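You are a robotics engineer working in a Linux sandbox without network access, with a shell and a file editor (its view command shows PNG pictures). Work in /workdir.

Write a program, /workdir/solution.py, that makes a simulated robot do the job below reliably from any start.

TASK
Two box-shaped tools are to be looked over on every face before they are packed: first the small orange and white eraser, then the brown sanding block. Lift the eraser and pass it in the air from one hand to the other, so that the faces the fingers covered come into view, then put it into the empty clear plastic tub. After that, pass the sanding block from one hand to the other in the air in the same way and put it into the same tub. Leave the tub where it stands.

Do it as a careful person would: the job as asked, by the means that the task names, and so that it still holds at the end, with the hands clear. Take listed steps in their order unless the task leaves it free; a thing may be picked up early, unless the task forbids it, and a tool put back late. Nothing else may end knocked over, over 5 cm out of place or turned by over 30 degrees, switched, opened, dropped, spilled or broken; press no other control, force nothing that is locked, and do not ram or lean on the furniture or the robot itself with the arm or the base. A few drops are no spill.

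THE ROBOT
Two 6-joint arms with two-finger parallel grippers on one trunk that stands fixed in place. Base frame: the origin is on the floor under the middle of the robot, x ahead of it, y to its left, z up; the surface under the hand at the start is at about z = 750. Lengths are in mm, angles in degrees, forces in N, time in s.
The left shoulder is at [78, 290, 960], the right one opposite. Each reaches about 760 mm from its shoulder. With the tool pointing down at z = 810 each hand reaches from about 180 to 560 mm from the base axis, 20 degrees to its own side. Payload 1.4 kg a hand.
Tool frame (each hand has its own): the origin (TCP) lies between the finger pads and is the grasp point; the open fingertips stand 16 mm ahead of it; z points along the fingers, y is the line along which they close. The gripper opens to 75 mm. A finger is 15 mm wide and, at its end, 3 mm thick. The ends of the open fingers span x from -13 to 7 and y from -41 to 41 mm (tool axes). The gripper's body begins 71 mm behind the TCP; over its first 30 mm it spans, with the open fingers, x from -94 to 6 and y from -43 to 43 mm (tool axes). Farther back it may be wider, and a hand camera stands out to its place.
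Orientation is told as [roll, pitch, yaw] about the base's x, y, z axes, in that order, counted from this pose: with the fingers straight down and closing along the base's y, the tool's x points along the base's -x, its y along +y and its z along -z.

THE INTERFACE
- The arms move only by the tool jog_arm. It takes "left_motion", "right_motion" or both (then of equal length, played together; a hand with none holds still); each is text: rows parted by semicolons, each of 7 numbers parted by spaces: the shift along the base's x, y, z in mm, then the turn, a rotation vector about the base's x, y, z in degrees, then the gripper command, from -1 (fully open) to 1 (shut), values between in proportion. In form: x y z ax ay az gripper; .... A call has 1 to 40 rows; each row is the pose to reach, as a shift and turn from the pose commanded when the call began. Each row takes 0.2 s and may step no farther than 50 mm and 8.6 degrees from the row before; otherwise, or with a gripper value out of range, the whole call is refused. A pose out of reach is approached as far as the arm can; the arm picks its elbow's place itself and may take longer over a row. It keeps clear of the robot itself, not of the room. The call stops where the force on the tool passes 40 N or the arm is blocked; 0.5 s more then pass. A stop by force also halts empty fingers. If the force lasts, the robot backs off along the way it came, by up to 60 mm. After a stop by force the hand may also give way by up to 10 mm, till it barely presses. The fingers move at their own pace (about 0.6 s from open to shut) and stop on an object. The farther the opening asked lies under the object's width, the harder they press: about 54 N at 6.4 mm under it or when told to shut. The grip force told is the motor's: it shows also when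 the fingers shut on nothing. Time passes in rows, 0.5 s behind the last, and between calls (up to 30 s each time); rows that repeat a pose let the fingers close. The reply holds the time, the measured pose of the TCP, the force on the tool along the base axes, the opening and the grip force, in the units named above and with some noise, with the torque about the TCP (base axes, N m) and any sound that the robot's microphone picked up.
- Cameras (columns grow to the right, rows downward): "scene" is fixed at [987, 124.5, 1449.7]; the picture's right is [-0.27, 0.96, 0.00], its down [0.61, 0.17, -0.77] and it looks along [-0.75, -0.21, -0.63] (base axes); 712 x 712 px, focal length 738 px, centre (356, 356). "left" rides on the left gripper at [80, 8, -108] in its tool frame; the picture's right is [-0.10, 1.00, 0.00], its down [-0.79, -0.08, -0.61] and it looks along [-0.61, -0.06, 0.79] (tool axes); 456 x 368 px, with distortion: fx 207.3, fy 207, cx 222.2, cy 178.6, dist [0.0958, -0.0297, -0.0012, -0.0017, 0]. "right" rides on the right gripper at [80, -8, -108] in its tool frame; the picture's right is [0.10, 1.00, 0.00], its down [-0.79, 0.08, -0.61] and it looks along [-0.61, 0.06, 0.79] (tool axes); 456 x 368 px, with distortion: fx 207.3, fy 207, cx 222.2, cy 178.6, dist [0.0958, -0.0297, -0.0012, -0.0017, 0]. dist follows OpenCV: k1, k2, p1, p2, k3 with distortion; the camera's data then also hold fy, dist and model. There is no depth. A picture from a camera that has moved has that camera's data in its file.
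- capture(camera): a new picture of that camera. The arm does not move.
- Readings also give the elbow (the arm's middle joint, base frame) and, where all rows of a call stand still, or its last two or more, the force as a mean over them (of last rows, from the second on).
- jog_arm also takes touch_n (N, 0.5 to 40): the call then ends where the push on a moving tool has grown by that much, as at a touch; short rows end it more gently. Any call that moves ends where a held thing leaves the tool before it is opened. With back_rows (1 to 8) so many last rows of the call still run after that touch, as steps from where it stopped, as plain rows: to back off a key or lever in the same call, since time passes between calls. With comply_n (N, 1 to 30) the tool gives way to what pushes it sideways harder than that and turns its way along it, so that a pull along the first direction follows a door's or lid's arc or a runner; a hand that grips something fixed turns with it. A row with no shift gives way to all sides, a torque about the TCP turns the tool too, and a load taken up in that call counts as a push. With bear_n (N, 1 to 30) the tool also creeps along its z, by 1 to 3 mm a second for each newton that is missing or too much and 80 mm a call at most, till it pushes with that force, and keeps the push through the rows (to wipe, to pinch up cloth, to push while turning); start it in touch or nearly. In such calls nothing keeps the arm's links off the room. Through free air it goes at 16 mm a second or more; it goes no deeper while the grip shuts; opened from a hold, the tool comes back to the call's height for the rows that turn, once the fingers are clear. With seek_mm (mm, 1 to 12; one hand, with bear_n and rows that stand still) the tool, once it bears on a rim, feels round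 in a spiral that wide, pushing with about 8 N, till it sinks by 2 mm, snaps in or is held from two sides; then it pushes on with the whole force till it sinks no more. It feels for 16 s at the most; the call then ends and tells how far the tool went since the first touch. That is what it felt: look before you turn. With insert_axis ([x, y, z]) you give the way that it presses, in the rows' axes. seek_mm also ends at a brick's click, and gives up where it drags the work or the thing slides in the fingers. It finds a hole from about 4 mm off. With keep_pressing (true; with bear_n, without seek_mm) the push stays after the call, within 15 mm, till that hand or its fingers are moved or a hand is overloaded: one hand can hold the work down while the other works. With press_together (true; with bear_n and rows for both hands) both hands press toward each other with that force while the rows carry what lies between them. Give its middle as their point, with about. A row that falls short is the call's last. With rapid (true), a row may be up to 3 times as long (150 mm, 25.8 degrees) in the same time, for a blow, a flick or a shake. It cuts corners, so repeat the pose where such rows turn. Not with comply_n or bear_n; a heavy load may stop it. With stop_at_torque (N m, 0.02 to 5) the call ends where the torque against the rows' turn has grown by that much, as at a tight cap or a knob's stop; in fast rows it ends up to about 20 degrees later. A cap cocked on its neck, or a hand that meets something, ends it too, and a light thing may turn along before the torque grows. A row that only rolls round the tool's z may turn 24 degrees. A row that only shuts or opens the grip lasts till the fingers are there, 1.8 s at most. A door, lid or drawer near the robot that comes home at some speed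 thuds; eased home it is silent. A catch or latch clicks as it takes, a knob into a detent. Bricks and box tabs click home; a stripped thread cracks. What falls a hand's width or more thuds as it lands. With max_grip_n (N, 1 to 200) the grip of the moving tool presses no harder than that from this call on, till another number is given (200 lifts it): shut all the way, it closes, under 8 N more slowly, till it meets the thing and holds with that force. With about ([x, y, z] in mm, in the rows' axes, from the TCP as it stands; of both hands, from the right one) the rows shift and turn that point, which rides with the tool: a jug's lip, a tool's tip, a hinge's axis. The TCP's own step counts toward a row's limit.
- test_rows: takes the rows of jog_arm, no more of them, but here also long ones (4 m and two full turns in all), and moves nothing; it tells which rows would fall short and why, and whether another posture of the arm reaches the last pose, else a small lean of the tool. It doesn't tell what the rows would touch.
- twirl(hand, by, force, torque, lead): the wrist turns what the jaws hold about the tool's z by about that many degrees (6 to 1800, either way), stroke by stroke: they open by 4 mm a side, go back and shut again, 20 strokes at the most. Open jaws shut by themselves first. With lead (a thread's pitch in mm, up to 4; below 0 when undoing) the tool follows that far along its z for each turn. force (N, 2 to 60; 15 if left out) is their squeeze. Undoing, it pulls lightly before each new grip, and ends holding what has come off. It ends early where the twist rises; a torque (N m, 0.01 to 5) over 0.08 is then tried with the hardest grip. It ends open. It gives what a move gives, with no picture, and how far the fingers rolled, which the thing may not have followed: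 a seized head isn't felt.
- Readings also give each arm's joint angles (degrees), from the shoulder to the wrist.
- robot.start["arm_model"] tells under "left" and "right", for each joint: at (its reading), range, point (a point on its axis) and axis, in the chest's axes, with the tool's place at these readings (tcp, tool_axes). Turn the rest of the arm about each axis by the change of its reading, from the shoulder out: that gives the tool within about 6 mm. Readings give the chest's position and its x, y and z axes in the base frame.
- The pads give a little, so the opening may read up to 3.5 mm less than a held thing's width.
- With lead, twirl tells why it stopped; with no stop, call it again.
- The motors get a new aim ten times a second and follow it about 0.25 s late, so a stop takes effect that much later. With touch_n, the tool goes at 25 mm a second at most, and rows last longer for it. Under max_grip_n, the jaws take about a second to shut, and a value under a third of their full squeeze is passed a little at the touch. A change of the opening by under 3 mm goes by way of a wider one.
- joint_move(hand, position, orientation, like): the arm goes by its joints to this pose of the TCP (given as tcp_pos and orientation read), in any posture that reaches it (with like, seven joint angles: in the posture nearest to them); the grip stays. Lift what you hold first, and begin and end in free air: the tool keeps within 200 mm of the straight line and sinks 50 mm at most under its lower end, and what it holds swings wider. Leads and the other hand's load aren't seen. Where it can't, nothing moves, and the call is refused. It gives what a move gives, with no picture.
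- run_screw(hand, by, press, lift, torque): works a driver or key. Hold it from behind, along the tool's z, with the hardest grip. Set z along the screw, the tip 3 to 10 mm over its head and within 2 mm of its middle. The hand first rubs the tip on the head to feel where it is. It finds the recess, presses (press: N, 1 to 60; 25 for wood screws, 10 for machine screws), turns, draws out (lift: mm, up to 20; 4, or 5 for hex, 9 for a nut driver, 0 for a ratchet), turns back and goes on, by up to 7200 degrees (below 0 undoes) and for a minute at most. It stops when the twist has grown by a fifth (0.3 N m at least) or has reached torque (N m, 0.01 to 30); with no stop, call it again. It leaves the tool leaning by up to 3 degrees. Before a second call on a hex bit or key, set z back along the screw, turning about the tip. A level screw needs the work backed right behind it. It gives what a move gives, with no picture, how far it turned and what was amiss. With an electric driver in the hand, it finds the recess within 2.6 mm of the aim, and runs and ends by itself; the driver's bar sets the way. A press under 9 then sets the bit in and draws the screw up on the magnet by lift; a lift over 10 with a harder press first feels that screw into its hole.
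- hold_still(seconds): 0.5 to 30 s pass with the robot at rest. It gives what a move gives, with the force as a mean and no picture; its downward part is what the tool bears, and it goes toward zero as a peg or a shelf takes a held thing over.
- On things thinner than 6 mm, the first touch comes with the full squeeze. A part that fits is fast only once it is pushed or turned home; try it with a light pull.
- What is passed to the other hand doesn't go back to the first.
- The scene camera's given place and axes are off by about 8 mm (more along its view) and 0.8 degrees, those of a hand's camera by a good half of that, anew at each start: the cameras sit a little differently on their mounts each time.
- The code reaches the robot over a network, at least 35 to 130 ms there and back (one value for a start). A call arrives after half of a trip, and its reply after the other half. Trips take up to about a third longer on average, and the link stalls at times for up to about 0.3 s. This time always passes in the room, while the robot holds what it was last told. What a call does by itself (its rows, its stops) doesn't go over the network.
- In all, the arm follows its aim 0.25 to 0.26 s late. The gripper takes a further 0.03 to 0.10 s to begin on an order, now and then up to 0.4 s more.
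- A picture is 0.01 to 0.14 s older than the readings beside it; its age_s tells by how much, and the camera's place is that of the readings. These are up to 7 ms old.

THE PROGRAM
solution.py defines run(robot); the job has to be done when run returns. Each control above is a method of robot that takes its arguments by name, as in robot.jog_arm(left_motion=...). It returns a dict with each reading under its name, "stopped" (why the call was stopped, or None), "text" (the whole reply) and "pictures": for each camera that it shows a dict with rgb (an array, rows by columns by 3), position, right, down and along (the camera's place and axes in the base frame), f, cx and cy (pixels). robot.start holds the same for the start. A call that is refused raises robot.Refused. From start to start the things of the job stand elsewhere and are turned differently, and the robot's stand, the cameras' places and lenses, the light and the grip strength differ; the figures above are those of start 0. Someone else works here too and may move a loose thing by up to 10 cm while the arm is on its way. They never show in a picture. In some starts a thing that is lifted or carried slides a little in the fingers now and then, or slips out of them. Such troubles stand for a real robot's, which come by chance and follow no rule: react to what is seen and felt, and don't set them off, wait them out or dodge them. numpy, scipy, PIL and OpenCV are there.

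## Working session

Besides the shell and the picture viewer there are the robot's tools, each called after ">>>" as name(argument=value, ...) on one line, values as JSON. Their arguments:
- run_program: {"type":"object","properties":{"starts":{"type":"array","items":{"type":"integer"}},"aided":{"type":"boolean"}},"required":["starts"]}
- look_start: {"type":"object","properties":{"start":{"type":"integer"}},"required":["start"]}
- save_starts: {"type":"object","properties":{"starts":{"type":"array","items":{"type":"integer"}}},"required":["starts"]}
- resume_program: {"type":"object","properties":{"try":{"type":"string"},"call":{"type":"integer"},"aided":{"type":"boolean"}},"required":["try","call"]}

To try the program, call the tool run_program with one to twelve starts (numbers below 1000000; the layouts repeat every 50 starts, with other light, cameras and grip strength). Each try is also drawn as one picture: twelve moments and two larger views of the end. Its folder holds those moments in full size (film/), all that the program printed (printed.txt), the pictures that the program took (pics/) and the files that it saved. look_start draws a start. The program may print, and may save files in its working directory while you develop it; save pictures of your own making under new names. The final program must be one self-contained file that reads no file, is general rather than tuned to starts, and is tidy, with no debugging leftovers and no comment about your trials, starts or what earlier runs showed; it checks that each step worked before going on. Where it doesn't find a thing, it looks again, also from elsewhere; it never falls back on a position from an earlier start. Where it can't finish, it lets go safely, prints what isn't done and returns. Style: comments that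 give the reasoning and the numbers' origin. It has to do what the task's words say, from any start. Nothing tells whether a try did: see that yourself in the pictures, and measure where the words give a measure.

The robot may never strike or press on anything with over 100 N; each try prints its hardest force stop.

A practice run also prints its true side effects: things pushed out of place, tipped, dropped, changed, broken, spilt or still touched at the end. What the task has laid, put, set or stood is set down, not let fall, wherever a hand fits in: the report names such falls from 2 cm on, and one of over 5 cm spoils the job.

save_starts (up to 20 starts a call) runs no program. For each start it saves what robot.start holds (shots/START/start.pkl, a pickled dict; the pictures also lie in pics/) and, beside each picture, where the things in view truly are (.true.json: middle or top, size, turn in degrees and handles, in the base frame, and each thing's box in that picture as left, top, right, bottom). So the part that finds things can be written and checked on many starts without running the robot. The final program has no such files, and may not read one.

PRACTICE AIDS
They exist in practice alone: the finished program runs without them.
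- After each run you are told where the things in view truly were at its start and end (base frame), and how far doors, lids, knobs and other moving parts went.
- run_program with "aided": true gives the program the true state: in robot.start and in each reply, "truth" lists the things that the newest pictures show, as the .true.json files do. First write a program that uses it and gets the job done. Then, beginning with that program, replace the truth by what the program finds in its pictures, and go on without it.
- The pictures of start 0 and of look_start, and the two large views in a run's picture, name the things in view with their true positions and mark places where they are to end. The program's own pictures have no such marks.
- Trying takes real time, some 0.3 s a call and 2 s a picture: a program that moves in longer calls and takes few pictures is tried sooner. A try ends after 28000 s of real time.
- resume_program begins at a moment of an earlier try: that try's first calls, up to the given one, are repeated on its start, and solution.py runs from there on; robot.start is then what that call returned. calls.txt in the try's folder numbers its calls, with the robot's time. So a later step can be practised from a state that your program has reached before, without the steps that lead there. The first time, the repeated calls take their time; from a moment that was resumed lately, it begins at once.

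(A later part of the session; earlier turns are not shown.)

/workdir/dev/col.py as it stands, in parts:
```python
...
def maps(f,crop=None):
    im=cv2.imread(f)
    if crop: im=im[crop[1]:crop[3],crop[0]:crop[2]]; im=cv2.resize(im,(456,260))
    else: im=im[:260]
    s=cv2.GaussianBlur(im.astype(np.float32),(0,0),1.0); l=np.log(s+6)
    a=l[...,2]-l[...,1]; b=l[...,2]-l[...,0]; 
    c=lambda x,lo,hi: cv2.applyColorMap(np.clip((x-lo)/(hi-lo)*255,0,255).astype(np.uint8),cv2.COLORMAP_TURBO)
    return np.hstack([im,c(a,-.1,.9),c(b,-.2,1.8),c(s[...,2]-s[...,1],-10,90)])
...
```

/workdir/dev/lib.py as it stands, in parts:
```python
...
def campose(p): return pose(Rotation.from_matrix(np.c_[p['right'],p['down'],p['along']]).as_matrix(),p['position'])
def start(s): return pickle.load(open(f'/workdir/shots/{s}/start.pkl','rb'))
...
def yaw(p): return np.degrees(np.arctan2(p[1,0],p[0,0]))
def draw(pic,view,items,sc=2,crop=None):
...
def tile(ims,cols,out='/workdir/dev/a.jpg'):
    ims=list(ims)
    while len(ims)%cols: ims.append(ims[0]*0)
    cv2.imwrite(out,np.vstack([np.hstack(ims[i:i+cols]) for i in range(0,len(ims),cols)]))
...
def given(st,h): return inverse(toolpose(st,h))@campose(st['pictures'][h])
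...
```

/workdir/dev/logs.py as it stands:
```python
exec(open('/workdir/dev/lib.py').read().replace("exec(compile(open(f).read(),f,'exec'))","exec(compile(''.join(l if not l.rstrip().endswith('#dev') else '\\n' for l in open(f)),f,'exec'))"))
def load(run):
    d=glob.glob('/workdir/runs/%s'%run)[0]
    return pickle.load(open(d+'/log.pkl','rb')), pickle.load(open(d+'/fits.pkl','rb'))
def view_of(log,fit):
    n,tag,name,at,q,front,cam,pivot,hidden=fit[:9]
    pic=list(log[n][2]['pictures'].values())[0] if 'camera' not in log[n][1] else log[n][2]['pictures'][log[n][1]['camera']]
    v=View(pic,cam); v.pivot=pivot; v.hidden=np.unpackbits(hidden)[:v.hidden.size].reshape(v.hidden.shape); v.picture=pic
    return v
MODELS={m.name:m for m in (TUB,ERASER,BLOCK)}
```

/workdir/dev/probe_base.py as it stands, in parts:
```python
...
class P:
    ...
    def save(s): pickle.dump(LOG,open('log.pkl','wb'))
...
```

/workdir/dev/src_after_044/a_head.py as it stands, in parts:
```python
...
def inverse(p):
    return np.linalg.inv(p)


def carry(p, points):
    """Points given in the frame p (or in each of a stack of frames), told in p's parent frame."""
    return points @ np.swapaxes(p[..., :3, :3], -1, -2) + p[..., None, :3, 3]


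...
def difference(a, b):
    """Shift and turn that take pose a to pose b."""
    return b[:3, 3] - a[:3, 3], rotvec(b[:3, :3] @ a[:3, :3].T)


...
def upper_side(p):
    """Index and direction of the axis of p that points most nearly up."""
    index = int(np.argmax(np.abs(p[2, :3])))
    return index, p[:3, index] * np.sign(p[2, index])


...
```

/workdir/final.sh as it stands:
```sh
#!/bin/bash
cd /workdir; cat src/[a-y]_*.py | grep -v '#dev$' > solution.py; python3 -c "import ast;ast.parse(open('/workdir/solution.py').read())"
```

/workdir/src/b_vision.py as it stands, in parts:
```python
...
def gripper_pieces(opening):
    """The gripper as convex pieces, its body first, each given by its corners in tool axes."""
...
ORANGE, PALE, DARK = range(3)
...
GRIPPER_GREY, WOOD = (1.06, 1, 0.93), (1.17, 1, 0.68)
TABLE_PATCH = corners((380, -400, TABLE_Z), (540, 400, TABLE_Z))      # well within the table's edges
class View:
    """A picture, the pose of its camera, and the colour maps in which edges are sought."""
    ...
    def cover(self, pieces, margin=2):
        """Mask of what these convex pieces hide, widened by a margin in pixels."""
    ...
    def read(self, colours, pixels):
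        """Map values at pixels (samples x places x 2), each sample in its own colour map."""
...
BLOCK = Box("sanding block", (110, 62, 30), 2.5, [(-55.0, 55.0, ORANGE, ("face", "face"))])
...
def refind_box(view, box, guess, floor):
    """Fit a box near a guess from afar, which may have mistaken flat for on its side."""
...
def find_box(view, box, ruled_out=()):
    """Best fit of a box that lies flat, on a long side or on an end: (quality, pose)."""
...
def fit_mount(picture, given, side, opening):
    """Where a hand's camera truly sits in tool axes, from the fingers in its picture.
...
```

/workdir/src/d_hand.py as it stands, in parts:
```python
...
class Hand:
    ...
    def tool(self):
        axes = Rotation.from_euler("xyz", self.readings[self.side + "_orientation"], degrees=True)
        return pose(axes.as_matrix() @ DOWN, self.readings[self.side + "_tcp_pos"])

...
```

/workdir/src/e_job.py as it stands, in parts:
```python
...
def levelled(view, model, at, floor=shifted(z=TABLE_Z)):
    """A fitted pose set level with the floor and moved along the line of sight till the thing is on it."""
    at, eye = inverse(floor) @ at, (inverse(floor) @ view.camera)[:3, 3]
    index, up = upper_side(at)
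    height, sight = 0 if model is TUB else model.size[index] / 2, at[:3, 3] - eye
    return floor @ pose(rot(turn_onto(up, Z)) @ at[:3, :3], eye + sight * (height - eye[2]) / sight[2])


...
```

```bash
cd /workdir; ./final.sh; awk 'length>120' solution.py; grep -n 'note(\|show(\|#dev\|truth\|open(' solution.py; python3 -m pyflakes solution.py 2>&1 | head; cp solution.py dev/solution_050.py; rm -rf dev/src_050; cp -r src dev/src_050; diff dev/solution_046.py solution.py | head -60; df -h /workdir | tail -1; ls -d runs/*start39? runs/*start4?? 2>/dev/null
```

```text
python3.13: No module named pyflakes
159c159
<     """The gripper as convex pieces, each given by its corners in tool axes."""
---
>     """The gripper as convex pieces, its body first, each given by its corners in tool axes."""
187a188,190
> # Red, green and blue, relative to green, that gripper and table usually have in pictures.
> GRIPPER_GREY, WOOD = (1.06, 1, 0.93), (1.17, 1, 0.68)
> TABLE_PATCH = corners((380, -400, TABLE_Z), (540, 400, TABLE_Z))      # well within the table's edges
193c196,197
<     def __init__(self, picture, camera):
---
>     def __init__(self, picture, camera, patch=None, usual=None):
>         """patch holds the corners of something in the picture whose usual colour is known."""
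198c202,211
<         r, g, b = cv2.split(cv2.GaussianBlur(picture["rgb"].astype(np.float32), (0, 0), 0.6))
---
>         rgb = cv2.GaussianBlur(picture["rgb"].astype(np.float32), (0, 0), 0.6)
>         self.height, self.width = rgb.shape[:2]
>         self.hidden = np.zeros(rgb.shape[:2], np.uint8)
>         if patch is not None:
>             # A camera's colour cast can take all the orange out of the cork, so it is undone,
>             # but for the 4 % that may as well come from the light on the patch.
>             sample = rgb[self.cover([patch], 0) > 0] + 1
>             cast = np.median(sample / sample[:, 1:2], 0) / usual
>             rgb *= np.clip(cast, 0.96, 1.04) / cast
>         r, g, b = cv2.split(rgb)
204,205d216
<         self.height, self.width = r.shape
<         self.hidden = np.zeros(r.shape, np.uint8)
1336c1347,1348
<         view = View(picture, tool @ self.mount)
---
>         pieces = [carry(tool, piece) for piece in gripper_pieces(self.opening)]
>         view = View(picture, tool @ self.mount, pieces[0], GRIPPER_GREY)
1338c1350
<         view.hidden = view.cover([carry(tool, piece) for piece in gripper_pieces(self.opening)], 3)
---
>         view.hidden = view.cover(pieces, 3)
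1473c1485
<         view = View(picture, camera_pose(picture))
---
>         view = View(picture, camera_pose(picture), TABLE_PATCH, WOOD)
/dev/vda        252G   17G   65G  20% /
```

>>> run_program(starts=[390,391,392,393,394,395,396,397,398,399,400,401])

```text
start 390: the program ran to its end; ended at 200 s after 108 calls; force stops 0; side effects: none; picture: runs/050_start390/film.png
truly, at the start (base frame, mm): eraser middle [350.0, -167.0, 756.0], turned 82.0 degrees; scrap tub middle [405.0, 68.0, 785.0], turned -85.0 degrees; sanding block middle [358.0, 296.0, 765.0], turned -177.0 degrees; foam offcut middle [678.0, 183.0, 789.0], turned 3.0 degrees; foam offcut middle [679.0, 301.0, 819.0], turned 96.0 degrees
truly, at the end (base frame, mm): eraser middle [373.0, 98.0, 765.0], turned 94.0 degrees; scrap tub middle [405.0, 68.0, 785.0], turned -85.0 degrees; sanding block middle [415.0, 68.0, 785.0], turned 89.0 degrees; wooden box lid middle [700.0, -476.0, 819.0], turned to -0.0 degrees (shut 0.0, open 100.0); pencil middle [500.0, -790.0, 754.0], turned 96.0 degrees; wooden box middle [700.0, -476.0, 781.0], turned 85.0 degrees
truly, parts that move: wooden box lid turns from 0 (shut) to 100 (open) degrees: -0 at the start, -0 to -0 on the way, -0 at the end
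Done: the eraser was passed from hand to hand and is in the tub.
Done: the sanding block was passed from hand to hand and is in the tub.

start 391: the program ran to its end; ended at 261 s after 149 calls; force stops 0; side effects: none; picture: runs/050_start391/film.png
truly, at the start (base frame, mm): eraser middle [646.0, -233.0, 756.0], turned 128.0 degrees; scrap tub middle [535.0, -13.0, 785.0], turned 49.0 degrees; sanding block middle [595.0, 282.0, 765.0], turned 45.0 degrees
truly, at the end (base frame, mm): eraser middle [534.0, -54.0, 765.0], turned -132.0 degrees; scrap tub middle [535.0, -13.0, 785.0], turned 49.0 degrees; sanding block middle [518.0, -10.0, 785.0], turned -142.0 degrees
truly, parts that move: wooden box lid turns from 0 (shut) to 100 (open) degrees: -0 at the start, -0 to -0 on the way, -0 at the end
The left hand did not get the eraser.
Done: the eraser was passed from hand to hand and is in the tub.
Done: the sanding block was passed from hand to hand and is in the tub.

start 392: the program ran to its end; ended at 201 s after 113 calls; force stops 0; side effects: none; picture: runs/050_start392/film.png
truly, at the start (base frame, mm): eraser middle [406.0, -250.0, 756.0], turned -177.0 degrees; scrap tub middle [502.0, -25.0, 785.0], turned -105.0 degrees; sanding block middle [402.0, 152.0, 765.0], turned 2.0 degrees
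truly, at the end (base frame, mm): eraser middle [520.0, -58.0, 765.0], turned -117.0 degrees; scrap tub middle [502.0, -25.0, 785.0], turned -105.0 degrees; sanding block middle [495.0, -15.0, 785.0], turned -121.0 degrees
truly, parts that move: wooden box lid turns from 0 (shut) to 100 (open) degrees: -0 at the start, -0 to -0 on the way, -0 at the end
Done: the eraser was passed from hand to hand and is in the tub.
Done: the sanding block was passed from hand to hand and is in the tub.

start 393: the program ran to its end; ended at 234 s after 130 calls; force stops 0; side effects: none; picture: runs/050_start393/film.png
truly, at the start (base frame, mm): eraser middle [401.0, -177.0, 756.0], turned 47.0 degrees; scrap tub middle [434.0, -11.0, 785.0], turned 96.0 degrees; sanding block middle [432.0, 168.0, 765.0], turned -65.0 degrees; foam offcut middle [678.0, 183.0, 789.0], turned 3.0 degrees; foam offcut middle [679.0, 301.0, 819.0], turned 96.0 degrees
truly, at the end (base frame, mm): eraser middle [407.0, 13.0, 765.0], turned 98.0 degrees; scrap tub middle [434.0, -11.0, 785.0], turned 96.0 degrees; sanding block middle [444.0, -7.0, 785.0], turned -75.0 degrees; wooden box lid middle [700.0, -476.0, 819.0], turned to -0.0 degrees (shut 0.0, open 100.0)
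truly, parts that move: wooden box lid turns from 0 (shut) to 100 (open) degrees: -0 at the start, -0 to -0 on the way, -0 at the end
Done: the eraser was passed from hand to hand and is in the tub.
Done: the sanding block was passed from hand to hand and is in the tub.

start 394: the program ran to its end; ended at 230 s after 125 calls; force stops 0; side effects: none; picture: runs/050_start394/film.png
truly, at the start (base frame, mm): eraser middle [497.0, -251.0, 756.0], turned 136.0 degrees; scrap tub middle [456.0, -25.0, 785.0], turned -38.0 degrees; sanding block middle [516.0, 326.0, 765.0], turned 143.0 degrees
truly, at the end (base frame, mm): eraser middle [426.0, -34.0, 765.0], turned -39.0 degrees; scrap tub middle [456.0, -25.0, 785.0], turned -38.0 degrees; sanding block middle [456.0, -10.0, 785.0], turned 145.0 degrees; pot of red poster paint middle [400.0, 710.0, 771.0], turned 90.0 degrees
truly, parts that move: wooden box lid turns from 0 (shut) to 100 (open) degrees: -0 at the start, -0 to -0 on the way, -0 at the end
The left hand was stopped: stopped in row 7 (left hand): the held thing left the tool; the commanded pose is now the measured one.
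The sanding block has shifted in the left hand.
Done: the eraser was passed from hand to hand and is in the tub.
Done: the sanding block was passed from hand to hand and is in the tub.

start 395: the program ran to its end; ended at 235 s after 134 calls; force stops 0; side effects: none; picture: runs/050_start395/film.png
truly, at the start (base frame, mm): eraser middle [543.0, -191.0, 756.0], turned 10.0 degrees; scrap tub middle [407.0, 120.0, 785.0], turned -170.0 degrees; sanding block middle [368.0, 345.0, 765.0], turned 3.0 degrees
truly, at the end (base frame, mm): eraser middle [421.0, 97.0, 765.0], turned -169.0 degrees; scrap tub middle [407.0, 120.0, 785.0], turned -170.0 degrees; sanding block middle [402.0, 129.0, 785.0], turned -168.0 degrees; pot of red poster paint middle [350.0, 760.0, 771.0], turned 90.0 degrees; wooden box lid middle [700.0, -476.0, 819.0], turned to -0.0 degrees (shut 0.0, open 100.0); unpainted foam flower head middle [520.0, 761.0, 759.0], turned 104.0 degrees; foam offcut middle [679.0, 301.0, 819.0], turned 96.0 degrees; pot of green poster paint middle [350.0, 850.0, 771.0], turned 90.0 degrees
truly, parts that move: wooden box lid turns from 0 (shut) to 100 (open) degrees: -0 at the start, -0 to -0 on the way, -0 at the end
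The eraser could not be passed as it was held.
Done: the eraser was passed from hand to hand and is in the tub.
Done: the sanding block was passed from hand to hand and is in the tub.

start 396: the program ran to its end; ended at 209 s after 109 calls; force stops 0; side effects: none; picture: runs/050_start396/film.png
truly, at the start (base frame, mm): eraser middle [501.0, -220.0, 756.0], turned 2.0 degrees; scrap tub middle [352.0, -51.0, 785.0], turned 95.0 degrees; sanding block middle [503.0, 185.0, 765.0], turned 95.0 degrees
truly, at the end (base frame, mm): eraser middle [321.0, -21.0, 765.0], turned 90.0 degrees; scrap tub middle [352.0, -51.0, 785.0], turned 95.0 degrees; sanding block middle [360.0, -64.0, 785.0], turned -85.0 degrees; wooden box lid middle [700.0, -526.0, 819.0], turned to -0.0 degrees (shut 0.0, open 100.0)
truly, parts that move: wooden box lid turns from 0 (shut) to 100 (open) degrees: -0 at the start, -0 to -0 on the way, -0 at the end
The sanding block has shifted in the right hand.
Done: the eraser was passed from hand to hand and is in the tub.
Done: the sanding block was passed from hand to hand and is in the tub.

start 397: the program ran to its end; ended at 205 s after 104 calls; force stops 0; side effects: none; picture: runs/050_start397/film.png
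truly, at the start (base frame, mm): eraser middle [463.0, -216.0, 756.0], turned 77.0 degrees; scrap tub middle [466.0, 22.0, 785.0], turned -102.0 degrees; sanding block middle [447.0, 246.0, 765.0], turned 67.0 degrees
truly, at the end (base frame, mm): eraser middle [487.0, -11.0, 765.0], turned 74.0 degrees; scrap tub middle [466.0, 22.0, 785.0], turned -102.0 degrees; sanding block middle [467.0, 33.0, 785.0], turned -119.0 degrees; pot of red poster paint middle [350.0, 710.0, 771.0], turned 90.0 degrees; unpainted foam flower head middle [520.0, 711.0, 759.0], turned 104.0 degrees; pot of green poster paint middle [350.0, 800.0, 771.0], turned 90.0 degrees; wooden box lid middle [700.0, -526.0, 819.0], turned to -0.0 degrees (shut 0.0, open 100.0); flat paint brush middle [425.0, 790.0, 755.0], turned 92.0 degrees; foam sheet offcut middle [674.0, 481.0, 766.0], turned 102.0 degrees
truly, parts that move: wooden box lid turns from 0 (shut) to 100 (open) degrees: -0 at the start, -0 to -0 on the way, -0 at the end
Done: the eraser was passed from hand to hand and is in the tub.
Done: the sanding block was passed from hand to hand and is in the tub.

start 398: the program ran to its end; ended at 205 s after 120 calls; force stops 0; side effects: none; picture: runs/050_start398/film.png
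truly, at the start (base frame, mm): eraser middle [440.0, -153.0, 756.0], turned 170.0 degrees; scrap tub middle [476.0, -34.0, 785.0], turned -166.0 degrees; sanding block middle [534.0, 184.0, 765.0], turned 148.0 degrees
truly, at the end (base frame, mm): eraser middle [459.0, -68.0, 765.0], turned 16.0 degrees; scrap tub middle [476.0, -34.0, 785.0], turned -166.0 degrees; sanding block middle [478.0, -22.0, 785.0], turned 7.0 degrees
truly, parts that move: wooden box lid turns from 0 (shut) to 100 (open) degrees: -0 at the start, -0 to -0 on the way, -0 at the end
The eraser has shifted in the left hand.
Done: the eraser was passed from hand to hand and is in the tub.
Done: the sanding block was passed from hand to hand and is in the tub.

start 399: the program ran to its end; ended at 318 s after 173 calls; force stops 0; side effects: none; picture: runs/050_start399/film.png
truly, at the start (base frame, mm): eraser middle [629.0, -225.0, 756.0], turned 33.0 degrees; scrap tub middle [559.0, -3.0, 785.0], turned -76.0 degrees; sanding block middle [491.0, 207.0, 765.0], turned -34.0 degrees
truly, at the end (base frame, mm): eraser middle [584.0, -40.0, 760.0], turned 112.0 degrees; scrap tub middle [559.0, -3.0, 785.0], turned -76.0 degrees; sanding block middle [541.0, 2.0, 785.0], turned -88.0 degrees
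truly, parts that move: wooden box lid turns from 0 (shut) to 100 (open) degrees: -0 at the start, -0 to -0 on the way, -0 at the end
The eraser could not be passed as it was held.
The eraser has shifted in the left hand.
Done: the eraser was passed from hand to hand and is in the tub.
Done: the sanding block was passed from hand to hand and is in the tub.

start 400: the program ran to its end; ended at 200 s after 117 calls; force stops 0; side effects: none; picture: runs/050_start400/film.png
truly, at the start (base frame, mm): eraser middle [514.0, -190.0, 756.0], turned -60.0 degrees; scrap tub middle [394.0, 1.0, 785.0], turned -64.0 degrees; sanding block middle [443.0, 223.0, 765.0], turned -13.0 degrees; foam offcut middle [678.0, 183.0, 789.0], turned 3.0 degrees; foam offcut middle [679.0, 301.0, 819.0], turned 96.0 degrees
truly, at the end (base frame, mm): scrap tub middle [394.0, 1.0, 785.0], turned -64.0 degrees; sanding block middle [405.0, 12.0, 785.0], turned -64.0 degrees; wooden box lid middle [700.0, -476.0, 819.0], turned to -0.0 degrees (shut 0.0, open 100.0)
truly, parts that move: wooden box lid turns from 0 (shut) to 100 (open) degrees: -0 at the start, -0 to -0 on the way, -0 at the end
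Done: the eraser was passed from hand to hand and is in the tub.
Done: the sanding block was passed from hand to hand and is in the tub.

start 401: the program ran to its end; ended at 234 s after 122 calls; force stops 0; side effects: none; picture: runs/050_start401/film.png
truly, at the start (base frame, mm): eraser middle [403.0, -166.0, 756.0], turned 142.0 degrees; scrap tub middle [426.0, 9.0, 785.0], turned 178.0 degrees; sanding block middle [411.0, 276.0, 765.0], turned -1.0 degrees
truly, at the end (base frame, mm): eraser middle [427.0, -20.0, 765.0], turned -2.0 degrees; scrap tub middle [426.0, 9.0, 785.0], turned 178.0 degrees; sanding block middle [430.0, 18.0, 785.0], turned 179.0 degrees; pot of red poster paint middle [350.0, 710.0, 771.0], turned 90.0 degrees; pot of green poster paint middle [350.0, 800.0, 771.0], turned 90.0 degrees; flat paint brush middle [425.0, 790.0, 755.0], turned 92.0 degrees; wooden box lid middle [700.0, -526.0, 819.0], turned to -0.0 degrees (shut 0.0, open 100.0)
truly, parts that move: wooden box lid turns from 0 (shut) to 100 (open) degrees: -0 at the start, -0 to -0 on the way, -0 at the end
The eraser is not where the right hand last saw it.
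Done: the eraser was passed from hand to hand and is in the tub.
Done: the sanding block was passed from hand to hand and is in the tub.
```

```bash
cd /workdir; for s in 391 394; do echo == $s; ls runs/050_start$s/film | tr '\n' ' '; echo; grep -n -i 'stop\|left the' runs/050_start$s/calls.txt | cut -c1-200 | head; done; head -5 runs/050_start391/calls.txt | cut -c1-250; python3 - <<'E'
from PIL import Image
import glob
im=Image.new('RGB',(456*4,368*3))
for i,s in enumerate(range(390,402)):
    f=sorted(glob.glob(f'runs/050_start{s}/pics/*.png'))[-1]
    im.paste(Image.open(f).convert('RGB').resize((456,368)),((i%4)*456,(i//4)*368))
im.resize((1520,920)).save('dev/a.jpg',quality=85)
E
```

```text
== 391
00_0s.png 01_32s.png 02_51s.png 03_68s.png 04_87s.png 05_101s.png 06_123s.png 07_151s.png 08_170s.png 09_193s.png 10_233s.png 11_261s.png 
== 394
00_0s.png 01_29s.png 02_42s.png 03_65s.png 04_86s.png 05_97s.png 06_116s.png 07_132s.png 08_149s.png 09_177s.png 10_197s.png 11_230s.png 
1 4.0 s jog_arm
2 5.0 s jog_arm
3 5.1 s capture
4 26.8 s jog_arm
5 32.1 s jog_arm
```

View /workdir/dev/a.jpg

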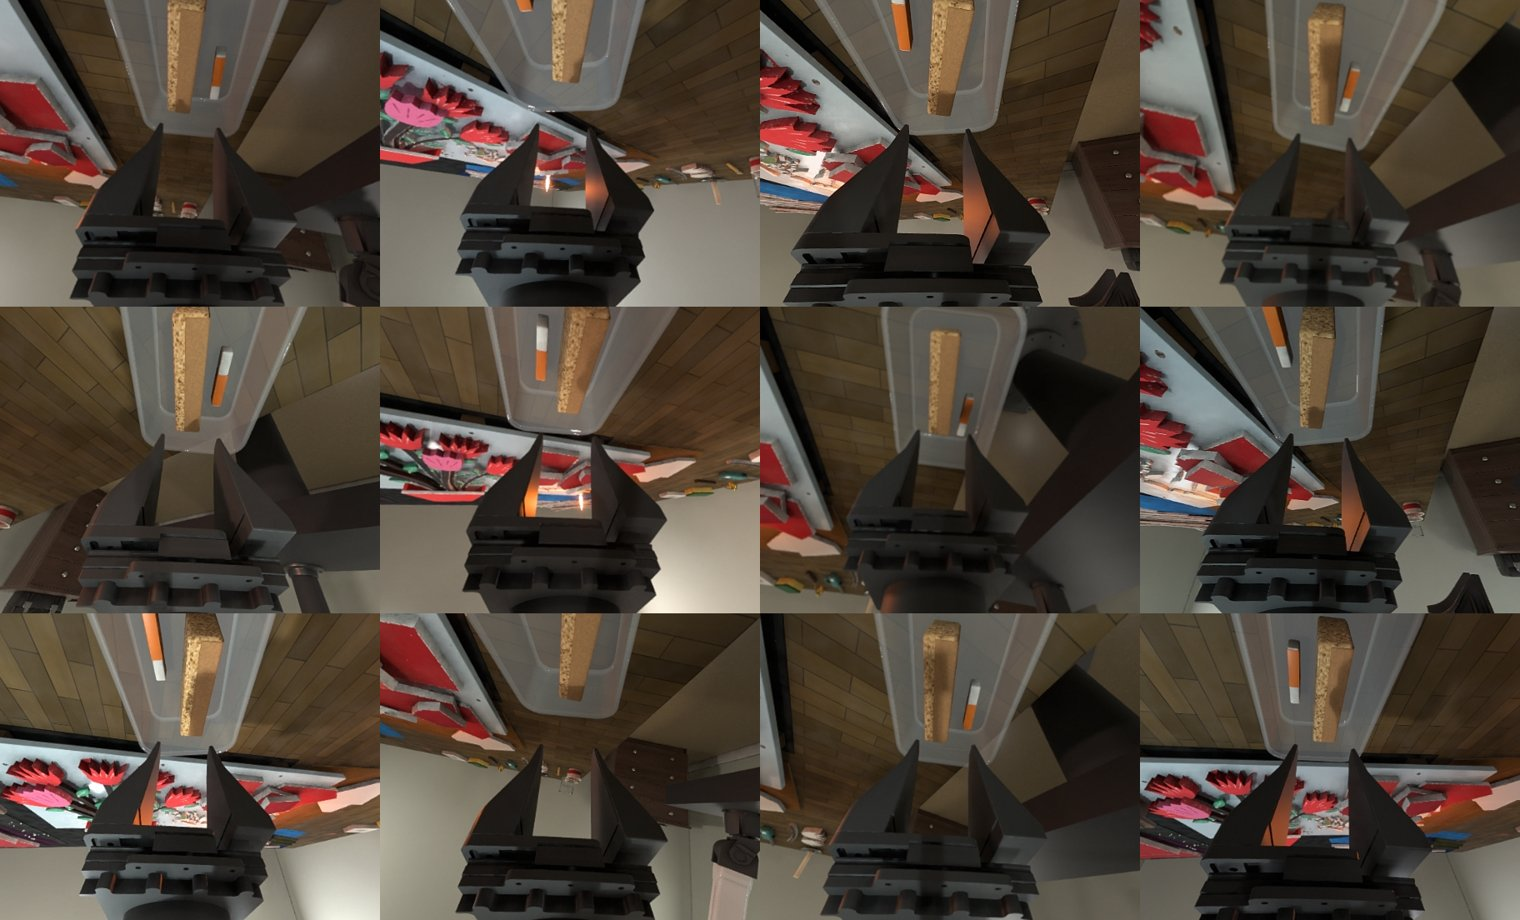

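```bash
cd /workdir; ls runs/050_start391/pics | grep png | head -32 | tr '\n' ' '; echo; ls runs/050_start394/pics | grep png | tr '\n' ' '; python3 - <<'E'
from PIL import Image, ImageDraw
import glob
fs=sorted(glob.glob('runs/050_start391/pics/*_left.png'))[1:13]
im=Image.new('RGB',(300*6,260*2))
for i,f in enumerate(fs):
    t=Image.open(f).convert('RGB').crop((78,0,378,260)); ImageDraw.Draw(t).text((4,4),f[-12:-4],fill='yellow'); im.paste(t,((i%6)*300,(i//6)*260))
im.save('dev/a.jpg',quality=85)
E
```

```text
000_left.png 000_right.png 000_scene.png 003_scene.png 008_right.png 014_right.png 019_right.png 022_right.png 025_right.png 027_right.png 029_right.png 032_right.png 036_left.png 038_left.png 043_left.png 045_left.png 050_left.png 062_scene.png 063_right.png 066_right.png 069_left.png 072_left.png 074_left.png 076_left.png 079_left.png 087_left.png 090_left.png 095_left.png 097_left.png 102_left.png 106_left.png 112_left.png 
000_left.png 000_right.png 000_scene.png 004_scene.png 008_right.png 013_right.png 015_right.png 018_right.png 020_right.png 022_right.png 025_right.png 029_left.png 031_left.png 034_left.png 036_left.png 038_left.png 044_left.png 047_left.png 053_left.png 057_left.png 062_left.png 064_scene.png 068_left.png 074_left.png 076_left.png 079_left.png 082_left.png 089_scene.png 093_left.png 095_left.png 098_left.png 101_left.png 103_left.png 105_left.png 108_left.png 110_left.png 113_right.png 116_right.png 120_right.png 123_right.png 127_right.png 132_right.png 134_right.png 137_right.png 140_right.png 142_right.png 148_right.png 
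```

View /workdir/dev/a.jpg

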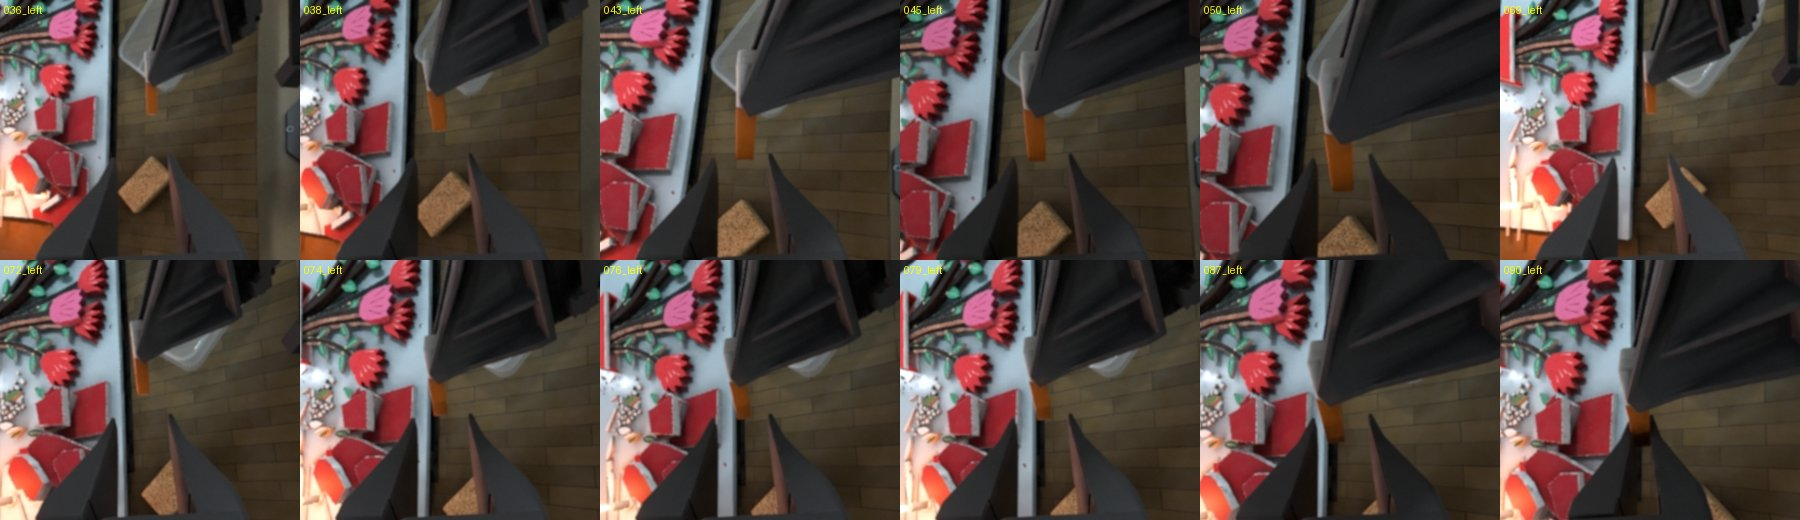

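```bash
cd /workdir; python3 - <<'E'
from PIL import Image, ImageDraw
import glob
fs=['runs/050_start394/pics/%s.png'%n for n in ('044_left','047_left','053_left','057_left','062_left','064_scene','068_left','074_left','076_left','079_left','082_left','089_scene')]
im=Image.new('RGB',(300*6,260*2))
for i,f in enumerate(fs):
    t=Image.open(f).convert('RGB'); t=t.crop((78,0,378,260)) if 'left' in f else t.crop((56,192,656,712)).resize((300,260)); ImageDraw.Draw(t).text((4,4),f[-12:-4],fill='yellow'); im.paste(t,((i%6)*300,(i//6)*260))
im.save('dev/a.jpg',quality=85)
E
sed -n 45,66p runs/050_start394/calls.txt | tr '\n' ';'
```

```text
45 97.2 s capture;46 98.8 s jog_arm;47 100.8 s jog_arm;48 102.9 s jog_arm;49 103.0 s capture;50 108.2 s jog_arm;51 108.2 s capture;52 115.6 s jog_arm;53 118.0 s jog_arm;54 118.1 s capture;55 121.0 s jog_arm;56 123.6 s jog_arm;57 124.3 s jog_arm;58 125.5 s jog_arm;59 125.6 s capture;60 126.8 s jog_arm;61 126.9 s capture;62 129.2 s jog_arm;63 129.9 s jog_arm;64 130.0 s capture;65 132.1 s jog_arm;66 132.1 s capture;
```

View /workdir/dev/a.jpg

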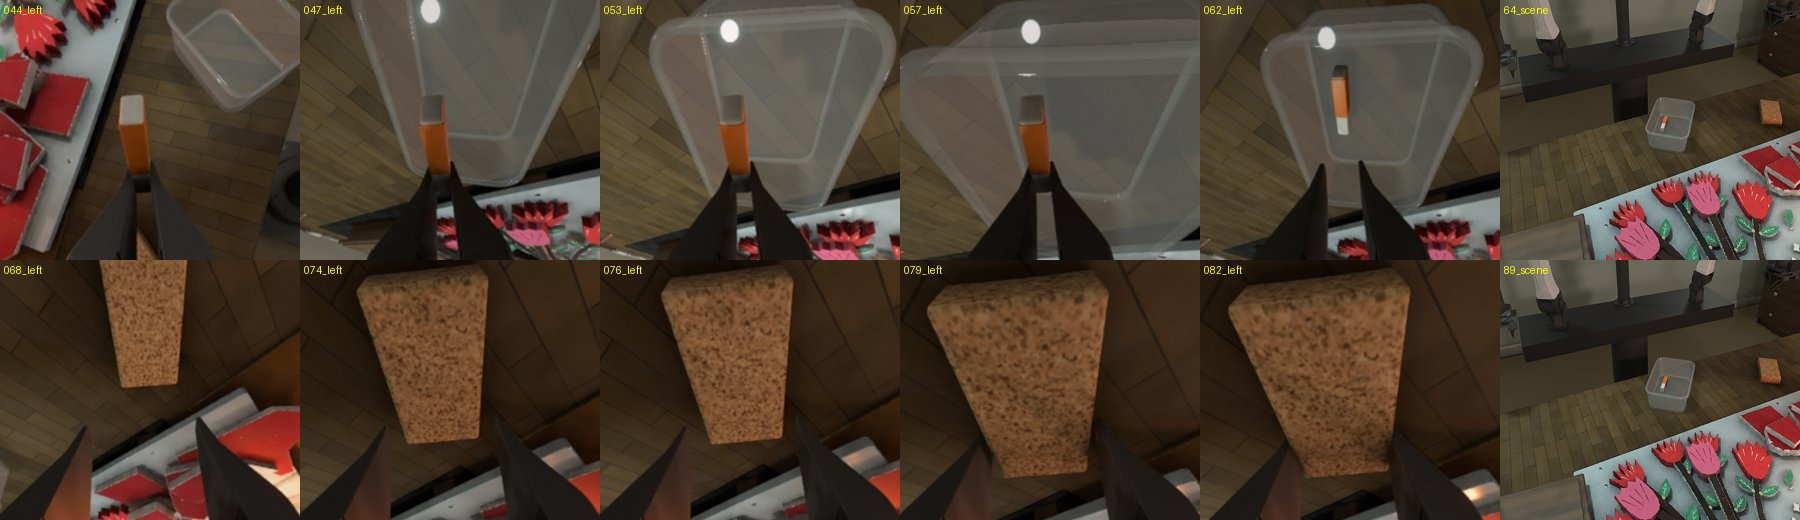

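>>> run_program(starts=[402,403,404,405,406,407,408,409,410,411,412,413])

```text
start 402: the program ran to its end; ended at 232 s after 118 calls; force stops 0; side effects: none; picture: runs/051_start402/film.png
truly, at the start (base frame, mm): eraser middle [445.0, -271.0, 756.0], turned 143.0 degrees; scrap tub middle [475.0, -34.0, 785.0], turned 75.0 degrees; sanding block middle [547.0, 263.0, 765.0], turned -150.0 degrees
truly, at the end (base frame, mm): eraser middle [497.0, -48.0, 765.0], turned -106.0 degrees; scrap tub middle [475.0, -34.0, 785.0], turned 75.0 degrees; sanding block middle [460.0, -26.0, 785.0], turned 66.0 degrees; pot of red poster paint middle [450.0, 660.0, 771.0], turned 90.0 degrees; pot of green poster paint middle [450.0, 750.0, 771.0], turned 90.0 degrees; flat paint brush middle [525.0, 740.0, 755.0], turned 92.0 degrees; unpainted foam flower head middle [619.0, 661.0, 759.0], turned 104.0 degrees
Done: the eraser was passed from hand to hand and is in the tub.
Done: the sanding block was passed from hand to hand and is in the tub.

start 403: the program ran to its end; ended at 298 s after 155 calls; force stops 0; side effects: none; picture: runs/051_start403/film.png
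truly, at the start (base frame, mm): eraser middle [583.0, -227.0, 756.0], turned 159.0 degrees; scrap tub middle [462.0, -34.0, 785.0], turned -142.0 degrees; sanding block middle [491.0, 292.0, 765.0], turned 85.0 degrees
truly, at the end (base frame, mm): eraser middle [458.0, -72.0, 765.0], turned 40.0 degrees; scrap tub middle [462.0, -34.0, 785.0], turned -142.0 degrees; sanding block middle [453.0, -27.0, 785.0], turned 31.0 degrees; pot of red poster paint middle [400.0, 710.0, 771.0], turned 90.0 degrees
truly, parts that move: wooden box lid turns from 0 (shut) to 100 (open) degrees: -0 at the start, -0 to -0 on the way, -0 at the end
The eraser could not be passed as it was held.
The sanding block is not where the left hand last saw it.
Done: the eraser was passed from hand to hand and is in the tub.
Done: the sanding block was passed from hand to hand and is in the tub.

start 404: the program ran to its end; ended at 243 s after 134 calls; force stops 0; side effects: none; picture: runs/051_start404/film.png
truly, at the start (base frame, mm): eraser middle [466.0, -195.0, 756.0], turned -94.0 degrees; scrap tub middle [566.0, -18.0, 785.0], turned 2.0 degrees; sanding block middle [457.0, 200.0, 765.0], turned 117.0 degrees
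truly, at the end (base frame, mm): eraser middle [541.0, -49.0, 765.0], turned 4.0 degrees; scrap tub middle [566.0, -18.0, 785.0], turned 2.0 degrees; sanding block middle [565.0, -5.0, 785.0], turned -11.0 degrees
truly, parts that move: wooden box lid turns from 0 (shut) to 100 (open) degrees: -0 at the start, -0 to -0 on the way, -0 at the end
Done: the eraser was passed from hand to hand and is in the tub.
Done: the sanding block was passed from hand to hand and is in the tub.

start 405: the program ran to its end; ended at 215 s after 110 calls; force stops 0; side effects: none; picture: runs/051_start405/film.png
truly, at the start (base frame, mm): eraser middle [460.0, -291.0, 756.0], turned 122.0 degrees; scrap tub middle [490.0, -33.0, 785.0], turned 12.0 degrees; sanding block middle [507.0, 150.0, 765.0], turned 78.0 degrees
truly, at the end (base frame, mm): eraser middle [468.0, -67.0, 765.0], turned 11.0 degrees; scrap tub middle [490.0, -33.0, 785.0], turned 12.0 degrees; sanding block middle [496.0, -23.0, 785.0], turned -175.0 degrees
truly, parts that move: wooden box lid turns from 0 (shut) to 100 (open) degrees: -0 at the start, -0 to -0 on the way, -0 at the end
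The eraser has shifted in the left hand.
Done: the eraser was passed from hand to hand and is in the tub.
Done: the sanding block was passed from hand to hand and is in the tub.

start 406: the program ran to its end; ended at 373 s after 181 calls; force stops 0; side effects: none; picture: runs/051_start406/film.png
truly, at the start (base frame, mm): eraser middle [547.0, -214.0, 756.0], turned 44.0 degrees; scrap tub middle [449.0, -70.0, 785.0], turned 96.0 degrees; sanding block middle [377.0, 220.0, 765.0], turned -14.0 degrees; foam offcut middle [678.0, 133.0, 789.0], turned 2.0 degrees; foam offcut middle [722.0, 128.0, 823.0], turned 94.0 degrees; foam offcut middle [704.0, 228.0, 810.0], turned 144.0 degrees
truly, at the end (base frame, mm): eraser middle [478.0, -60.0, 765.0], turned 93.0 degrees; scrap tub middle [449.0, -70.0, 785.0], turned 96.0 degrees; sanding block middle [437.0, -72.0, 785.0], turned -91.0 degrees; wooden box lid middle [700.0, -526.0, 819.0], turned to -0.0 degrees (shut 0.0, open 100.0)
truly, parts that move: wooden box lid turns from 0 (shut) to 100 (open) degrees: -0 at the start, -0 to -0 on the way, -0 at the end
The right hand was stopped: stopped in row 8 (right hand): the held thing left the tool; the commanded pose is now the measured one.
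The sanding block is not where it was seen.
The sanding block is not where it was seen.
Done: the eraser was passed from hand to hand and is in the tub.
Done: the sanding block was passed from hand to hand and is in the tub.

start 407: the program ran to its end; ended at 237 s after 121 calls; force stops 0; side effects: none; picture: runs/051_start407/film.png
truly, at the start (base frame, mm): eraser middle [477.0, -78.0, 756.0], turned 2.0 degrees; scrap tub middle [490.0, 84.0, 785.0], turned 64.0 degrees; sanding block middle [408.0, 300.0, 765.0], turned 132.0 degrees
truly, at the end (base frame, mm): eraser middle [492.0, 43.0, 765.0], turned -116.0 degrees; scrap tub middle [490.0, 84.0, 785.0], turned 64.0 degrees; sanding block middle [478.0, 99.0, 785.0], turned 48.0 degrees
truly, parts that move: wooden box lid turns from 0 (shut) to 100 (open) degrees: -0 at the start, -0 to -0 on the way, -0 at the end
Done: the eraser was passed from hand to hand and is in the tub.
Done: the sanding block was passed from hand to hand and is in the tub.

start 408: the program ran to its end; ended at 218 s after 111 calls; force stops 0; side effects: none; picture: runs/051_start408/film.png
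truly, at the start (base frame, mm): eraser middle [533.0, -241.0, 756.0], turned 108.0 degrees; scrap tub middle [400.0, -4.0, 785.0], turned -100.0 degrees; sanding block middle [525.0, 216.0, 765.0], turned 150.0 degrees
truly, at the end (base frame, mm): eraser middle [378.0, 36.0, 765.0], turned 81.0 degrees; scrap tub middle [400.0, -4.0, 785.0], turned -100.0 degrees; sanding block middle [411.0, -10.0, 785.0], turned 80.0 degrees; pot of red poster paint middle [400.0, 760.0, 771.0], turned 90.0 degrees
truly, parts that move: wooden box lid turns from 0 (shut) to 100 (open) degrees: -0 at the start, -0 to -0 on the way, -0 at the end
Done: the eraser was passed from hand to hand and is in the tub.
Done: the sanding block was passed from hand to hand and is in the tub.

start 409: the program ran to its end; ended at 224 s after 123 calls; force stops 0; side effects: none; picture: runs/051_start409/film.png
truly, at the start (base frame, mm): eraser middle [421.0, -198.0, 756.0], turned 145.0 degrees; scrap tub middle [409.0, -2.0, 785.0], turned -117.0 degrees; sanding block middle [523.0, 329.0, 765.0], turned 144.0 degrees
truly, at the end (base frame, mm): eraser middle [443.0, 7.0, 765.0], turned -118.0 degrees; scrap tub middle [409.0, -2.0, 785.0], turned -117.0 degrees; sanding block middle [398.0, 3.0, 785.0], turned 60.0 degrees
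truly, parts that move: wooden box lid turns from 0 (shut) to 100 (open) degrees: -0 at the start, -0 to -0 on the way, -0 at the end
Done: the eraser was passed from hand to hand and is in the tub.
Done: the sanding block was passed from hand to hand and is in the tub.

start 410: the program ran to its end; ended at 226 s after 115 calls; force stops 0; side effects: none; picture: runs/051_start410/film.png
truly, at the start (base frame, mm): eraser middle [460.0, -233.0, 756.0], turned -178.0 degrees; scrap tub middle [547.0, -27.0, 785.0], turned -111.0 degrees; sanding block middle [523.0, 321.0, 765.0], turned -12.0 degrees
truly, at the end (base frame, mm): eraser middle [563.0, -58.0, 765.0], turned -132.0 degrees; scrap tub middle [547.0, -27.0, 785.0], turned -111.0 degrees; sanding block middle [538.0, -27.0, 785.0], turned -129.0 degrees
truly, parts that move: wooden box lid turns from 0 (shut) to 100 (open) degrees: -0 at the start, -0 to -0 on the way, -0 at the end
Done: the eraser was passed from hand to hand and is in the tub.
Done: the sanding block was passed from hand to hand and is in the tub.

start 411: the program ran to its end; ended at 233 s after 118 calls; force stops 0; side effects: none; picture: runs/051_start411/film.png
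truly, at the start (base frame, mm): eraser middle [564.0, -348.0, 756.0], turned 91.0 degrees; scrap tub middle [502.0, -32.0, 785.0], turned -54.0 degrees; sanding block middle [579.0, 228.0, 765.0], turned 52.0 degrees
truly, at the end (base frame, mm): eraser middle [469.0, -36.0, 765.0], turned 124.0 degrees; scrap tub middle [502.0, -32.0, 785.0], turned -54.0 degrees; sanding block middle [517.0, -26.0, 785.0], turned -49.0 degrees
truly, parts that move: wooden box lid turns from 0 (shut) to 100 (open) degrees: -0 at the start, -0 to -0 on the way, -0 at the end
Done: the eraser was passed from hand to hand and is in the tub.
Done: the sanding block was passed from hand to hand and is in the tub.

start 412: the program ran to its end; ended at 231 s after 127 calls; force stops 0; side effects: none; picture: runs/051_start412/film.png
truly, at the start (base frame, mm): eraser middle [430.0, -215.0, 756.0], turned -64.0 degrees; scrap tub middle [540.0, 29.0, 785.0], turned 173.0 degrees; sanding block middle [454.0, 273.0, 765.0], turned 92.0 degrees
truly, at the end (base frame, mm): eraser middle [515.0, 2.0, 765.0], turned 178.0 degrees; scrap tub middle [540.0, 29.0, 785.0], turned 173.0 degrees; sanding block middle [534.0, 39.0, 785.0], turned 172.0 degrees; pot of red poster paint middle [400.0, 710.0, 771.0], turned 90.0 degrees; pot of green poster paint middle [400.0, 800.0, 771.0], turned 90.0 degrees
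truly, parts that move: wooden box lid turns from 0 (shut) to 100 (open) degrees: -0 at the start, -0 to -0 on the way, -0 at the end
Done: the eraser was passed from hand to hand and is in the tub.
Done: the sanding block was passed from hand to hand and is in the tub.

start 413: the program ran to its end; ended at 229 s after 115 calls; force stops 0; side effects: none; picture: runs/051_start413/film.png
truly, at the start (base frame, mm): eraser middle [429.0, -230.0, 756.0], turned -19.0 degrees; scrap tub middle [465.0, 19.0, 785.0], turned -67.0 degrees; sanding block middle [493.0, 255.0, 765.0], turned -56.0 degrees
truly, at the end (base frame, mm): eraser middle [429.0, 32.0, 765.0], turned 114.0 degrees; scrap tub middle [465.0, 19.0, 785.0], turned -67.0 degrees; sanding block middle [470.0, 23.0, 785.0], turned -68.0 degrees
truly, parts that move: wooden box lid turns from 0 (shut) to 100 (open) degrees: -0 at the start, -0 to -0 on the way, -0 at the end
Done: the eraser was passed from hand to hand and is in the tub.
Done: the sanding block was passed from hand to hand and is in the tub.
```

```bash
cd /workdir; cmp solution.py dev/solution_050.py && echo same; ls runs | tail -3; ls runs/051_start406/pics | grep png | tr '\n' ' '
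```

```text
same
051_start411
051_start412
051_start413
000_left.png 000_right.png 000_scene.png 004_scene.png 008_left.png 011_left.png 014_left.png 017_left.png 022_right.png 025_right.png 029_right.png 034_right.png 038_right.png 042_right.png 047_right.png 050_right.png 053_right.png 060_scene.png 064_right.png 070_right.png 072_right.png 074_right.png 076_right.png 079_right.png 081_right.png 083_right.png 086_right.png 089_left.png 092_left.png 094_left.png 097_left.png 100_left.png 102_left.png 107_left.png 109_left.png 113_left.png 117_left.png 125_left.png 127_scene.png 130_left.png 134_scene.png 136_left.png 140_scene.png 142_left.png 144_left.png 146_left.png 148_left.png 153_right.png 156_left.png 160_left.png 162_left.png 164_left.png 166_left.png 168_left.png 170_left.png 174_right.png 176_right.png 178_right.png 180_right.png 183_right.png 188_right.png 190_right.png 192_right.png 197_right.png 200_right.png 204_right.png 208_right.png 
```

```bash
cd /workdir; python3 - <<'E'
from PIL import Image, ImageDraw
fs=['runs/051_start406/pics/%s.png'%n for n in ('127_scene','134_scene','140_scene','130_left','136_left','142_left')]
im=Image.new('RGB',(456*3,368*2))
for i,f in enumerate(fs):
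    t=Image.open(f).convert('RGB'); t=t if 'left' in f else t.crop((0,137,712,712)).resize((456,368)); ImageDraw.Draw(t).text((4,4),f[-13:-4],fill='yellow'); im.paste(t,((i%3)*456,(i//3)*368))
im.save('dev/a.jpg',quality=85)
E
```

```text
(no output)
```

View /workdir/dev/a.jpg

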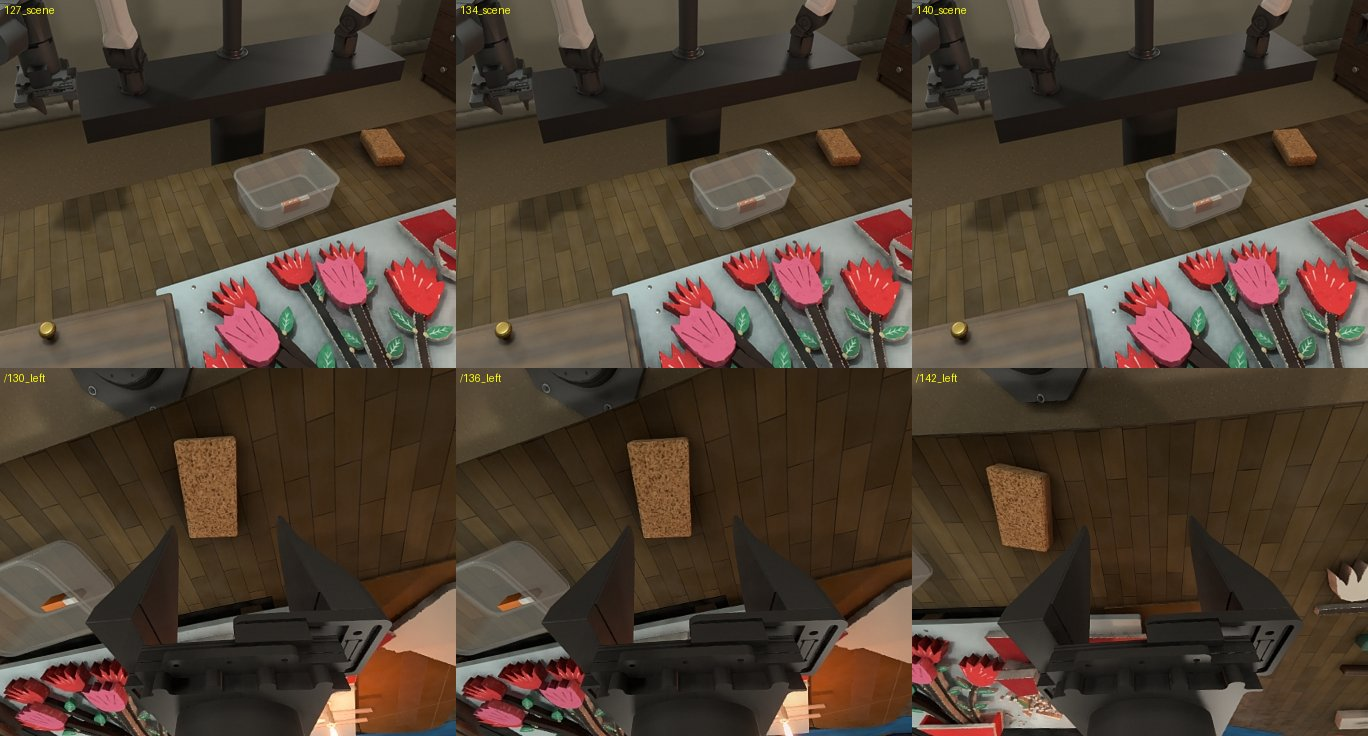

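```bash
cd /workdir; cat runs/051_start406/pics/130_left.json | head -c 700; echo; cat > dev/t_406.py <<'E'
exec(open('/workdir/dev/logs.py').read())
from PIL import Image
def pic(run,n):
    p=json.load(open(f'/workdir/runs/{run}/pics/{n}.json')); p['rgb']=np.array(Image.open(f'/workdir/runs/{run}/pics/{n}.png').convert('RGB')); return p
run='051_start406'
p=pic(run,'127_scene'); v=View(p,campose(p),TABLE_PATCH,WOOD); q,at=find_box(v,BLOCK); at=levelled(v,BLOCK,at); print('scene',q,at[:3,3],yaw(at),upper_side(at)[0])
G=given(start(0),'left'); p0=pic(run,'000_left')
print(p0['position'])
import os
if os.path.exists('/workdir/shots/406'): G=given(start(406),'left')
qm,mount=fit_mount(p0,G,'left',75); print('mount',qm,difference(G,mount)[0])
p=pic(run,'130_left'); tool=campose(p)@inverse(G); P=[carry(tool,x) for x in gripper_pieces(75)]
v=View(p,tool@mount,P[0],GRIPPER_GREY); v.pivot=tool[:3,3]; v.hidden=v.cover(P,3)
q,seen=refind_box(v,BLOCK,at,750); print('refind',q,seen[:3,3],yaw(seen),upper_side(seen)[0])
q2,s2=find_box(v,BLOCK); print('find',q2,s2[:3,3],yaw(s2),upper_side(s2))
im=[draw(p,v,[(BLOCK,a,None)],2)[:420,200:640] for a in (at,seen,s2)]
im.append(cv2.resize(cv2.cvtColor(np.clip(v.maps[ORANGE]*4,0,255).astype(np.uint8),cv2.COLOR_GRAY2BGR),None,fx=2,fy=2)[:420,200:640])
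tile(im,4)
E
```

```text
{"position": [303.2, 257.9, 991.5], "right": [0.3208, 0.9471, 0.0043], "down": [0.7379, -0.2528, 0.6258], "along": [0.5938, -0.1977, -0.78], "f": 207.3, "cx": 222.2, "cy": 178.6, "fy": 207.0, "dist": [0.0958, -0.0297, -0.0012, -0.0017, 0], "model": "radial", "age_s": 0.044}
```

>>> save_starts(starts=[406])

```text
shots/406: start.pkl, pics/000_scene.true.json, pics/000_right.true.json, pics/000_left.true.json
```

```bash
cd /workdir; python3 dev/t_406.py
```

```text
scene 0.99647546 [354.1 239.2 765. ] 166.38053783502286 2
[224.8, 150.2, 1115.4]
mount 0.65176964 [ 5.7 -2.8 -9.3]
refind 0.52553463 [358.2 214.7 799.1] 163.41104418256987 1
find 1.0 [393.6 210.1 764. ] 164.4022853756305 (2, array([-0.1,  0. ,  1. ]))
```

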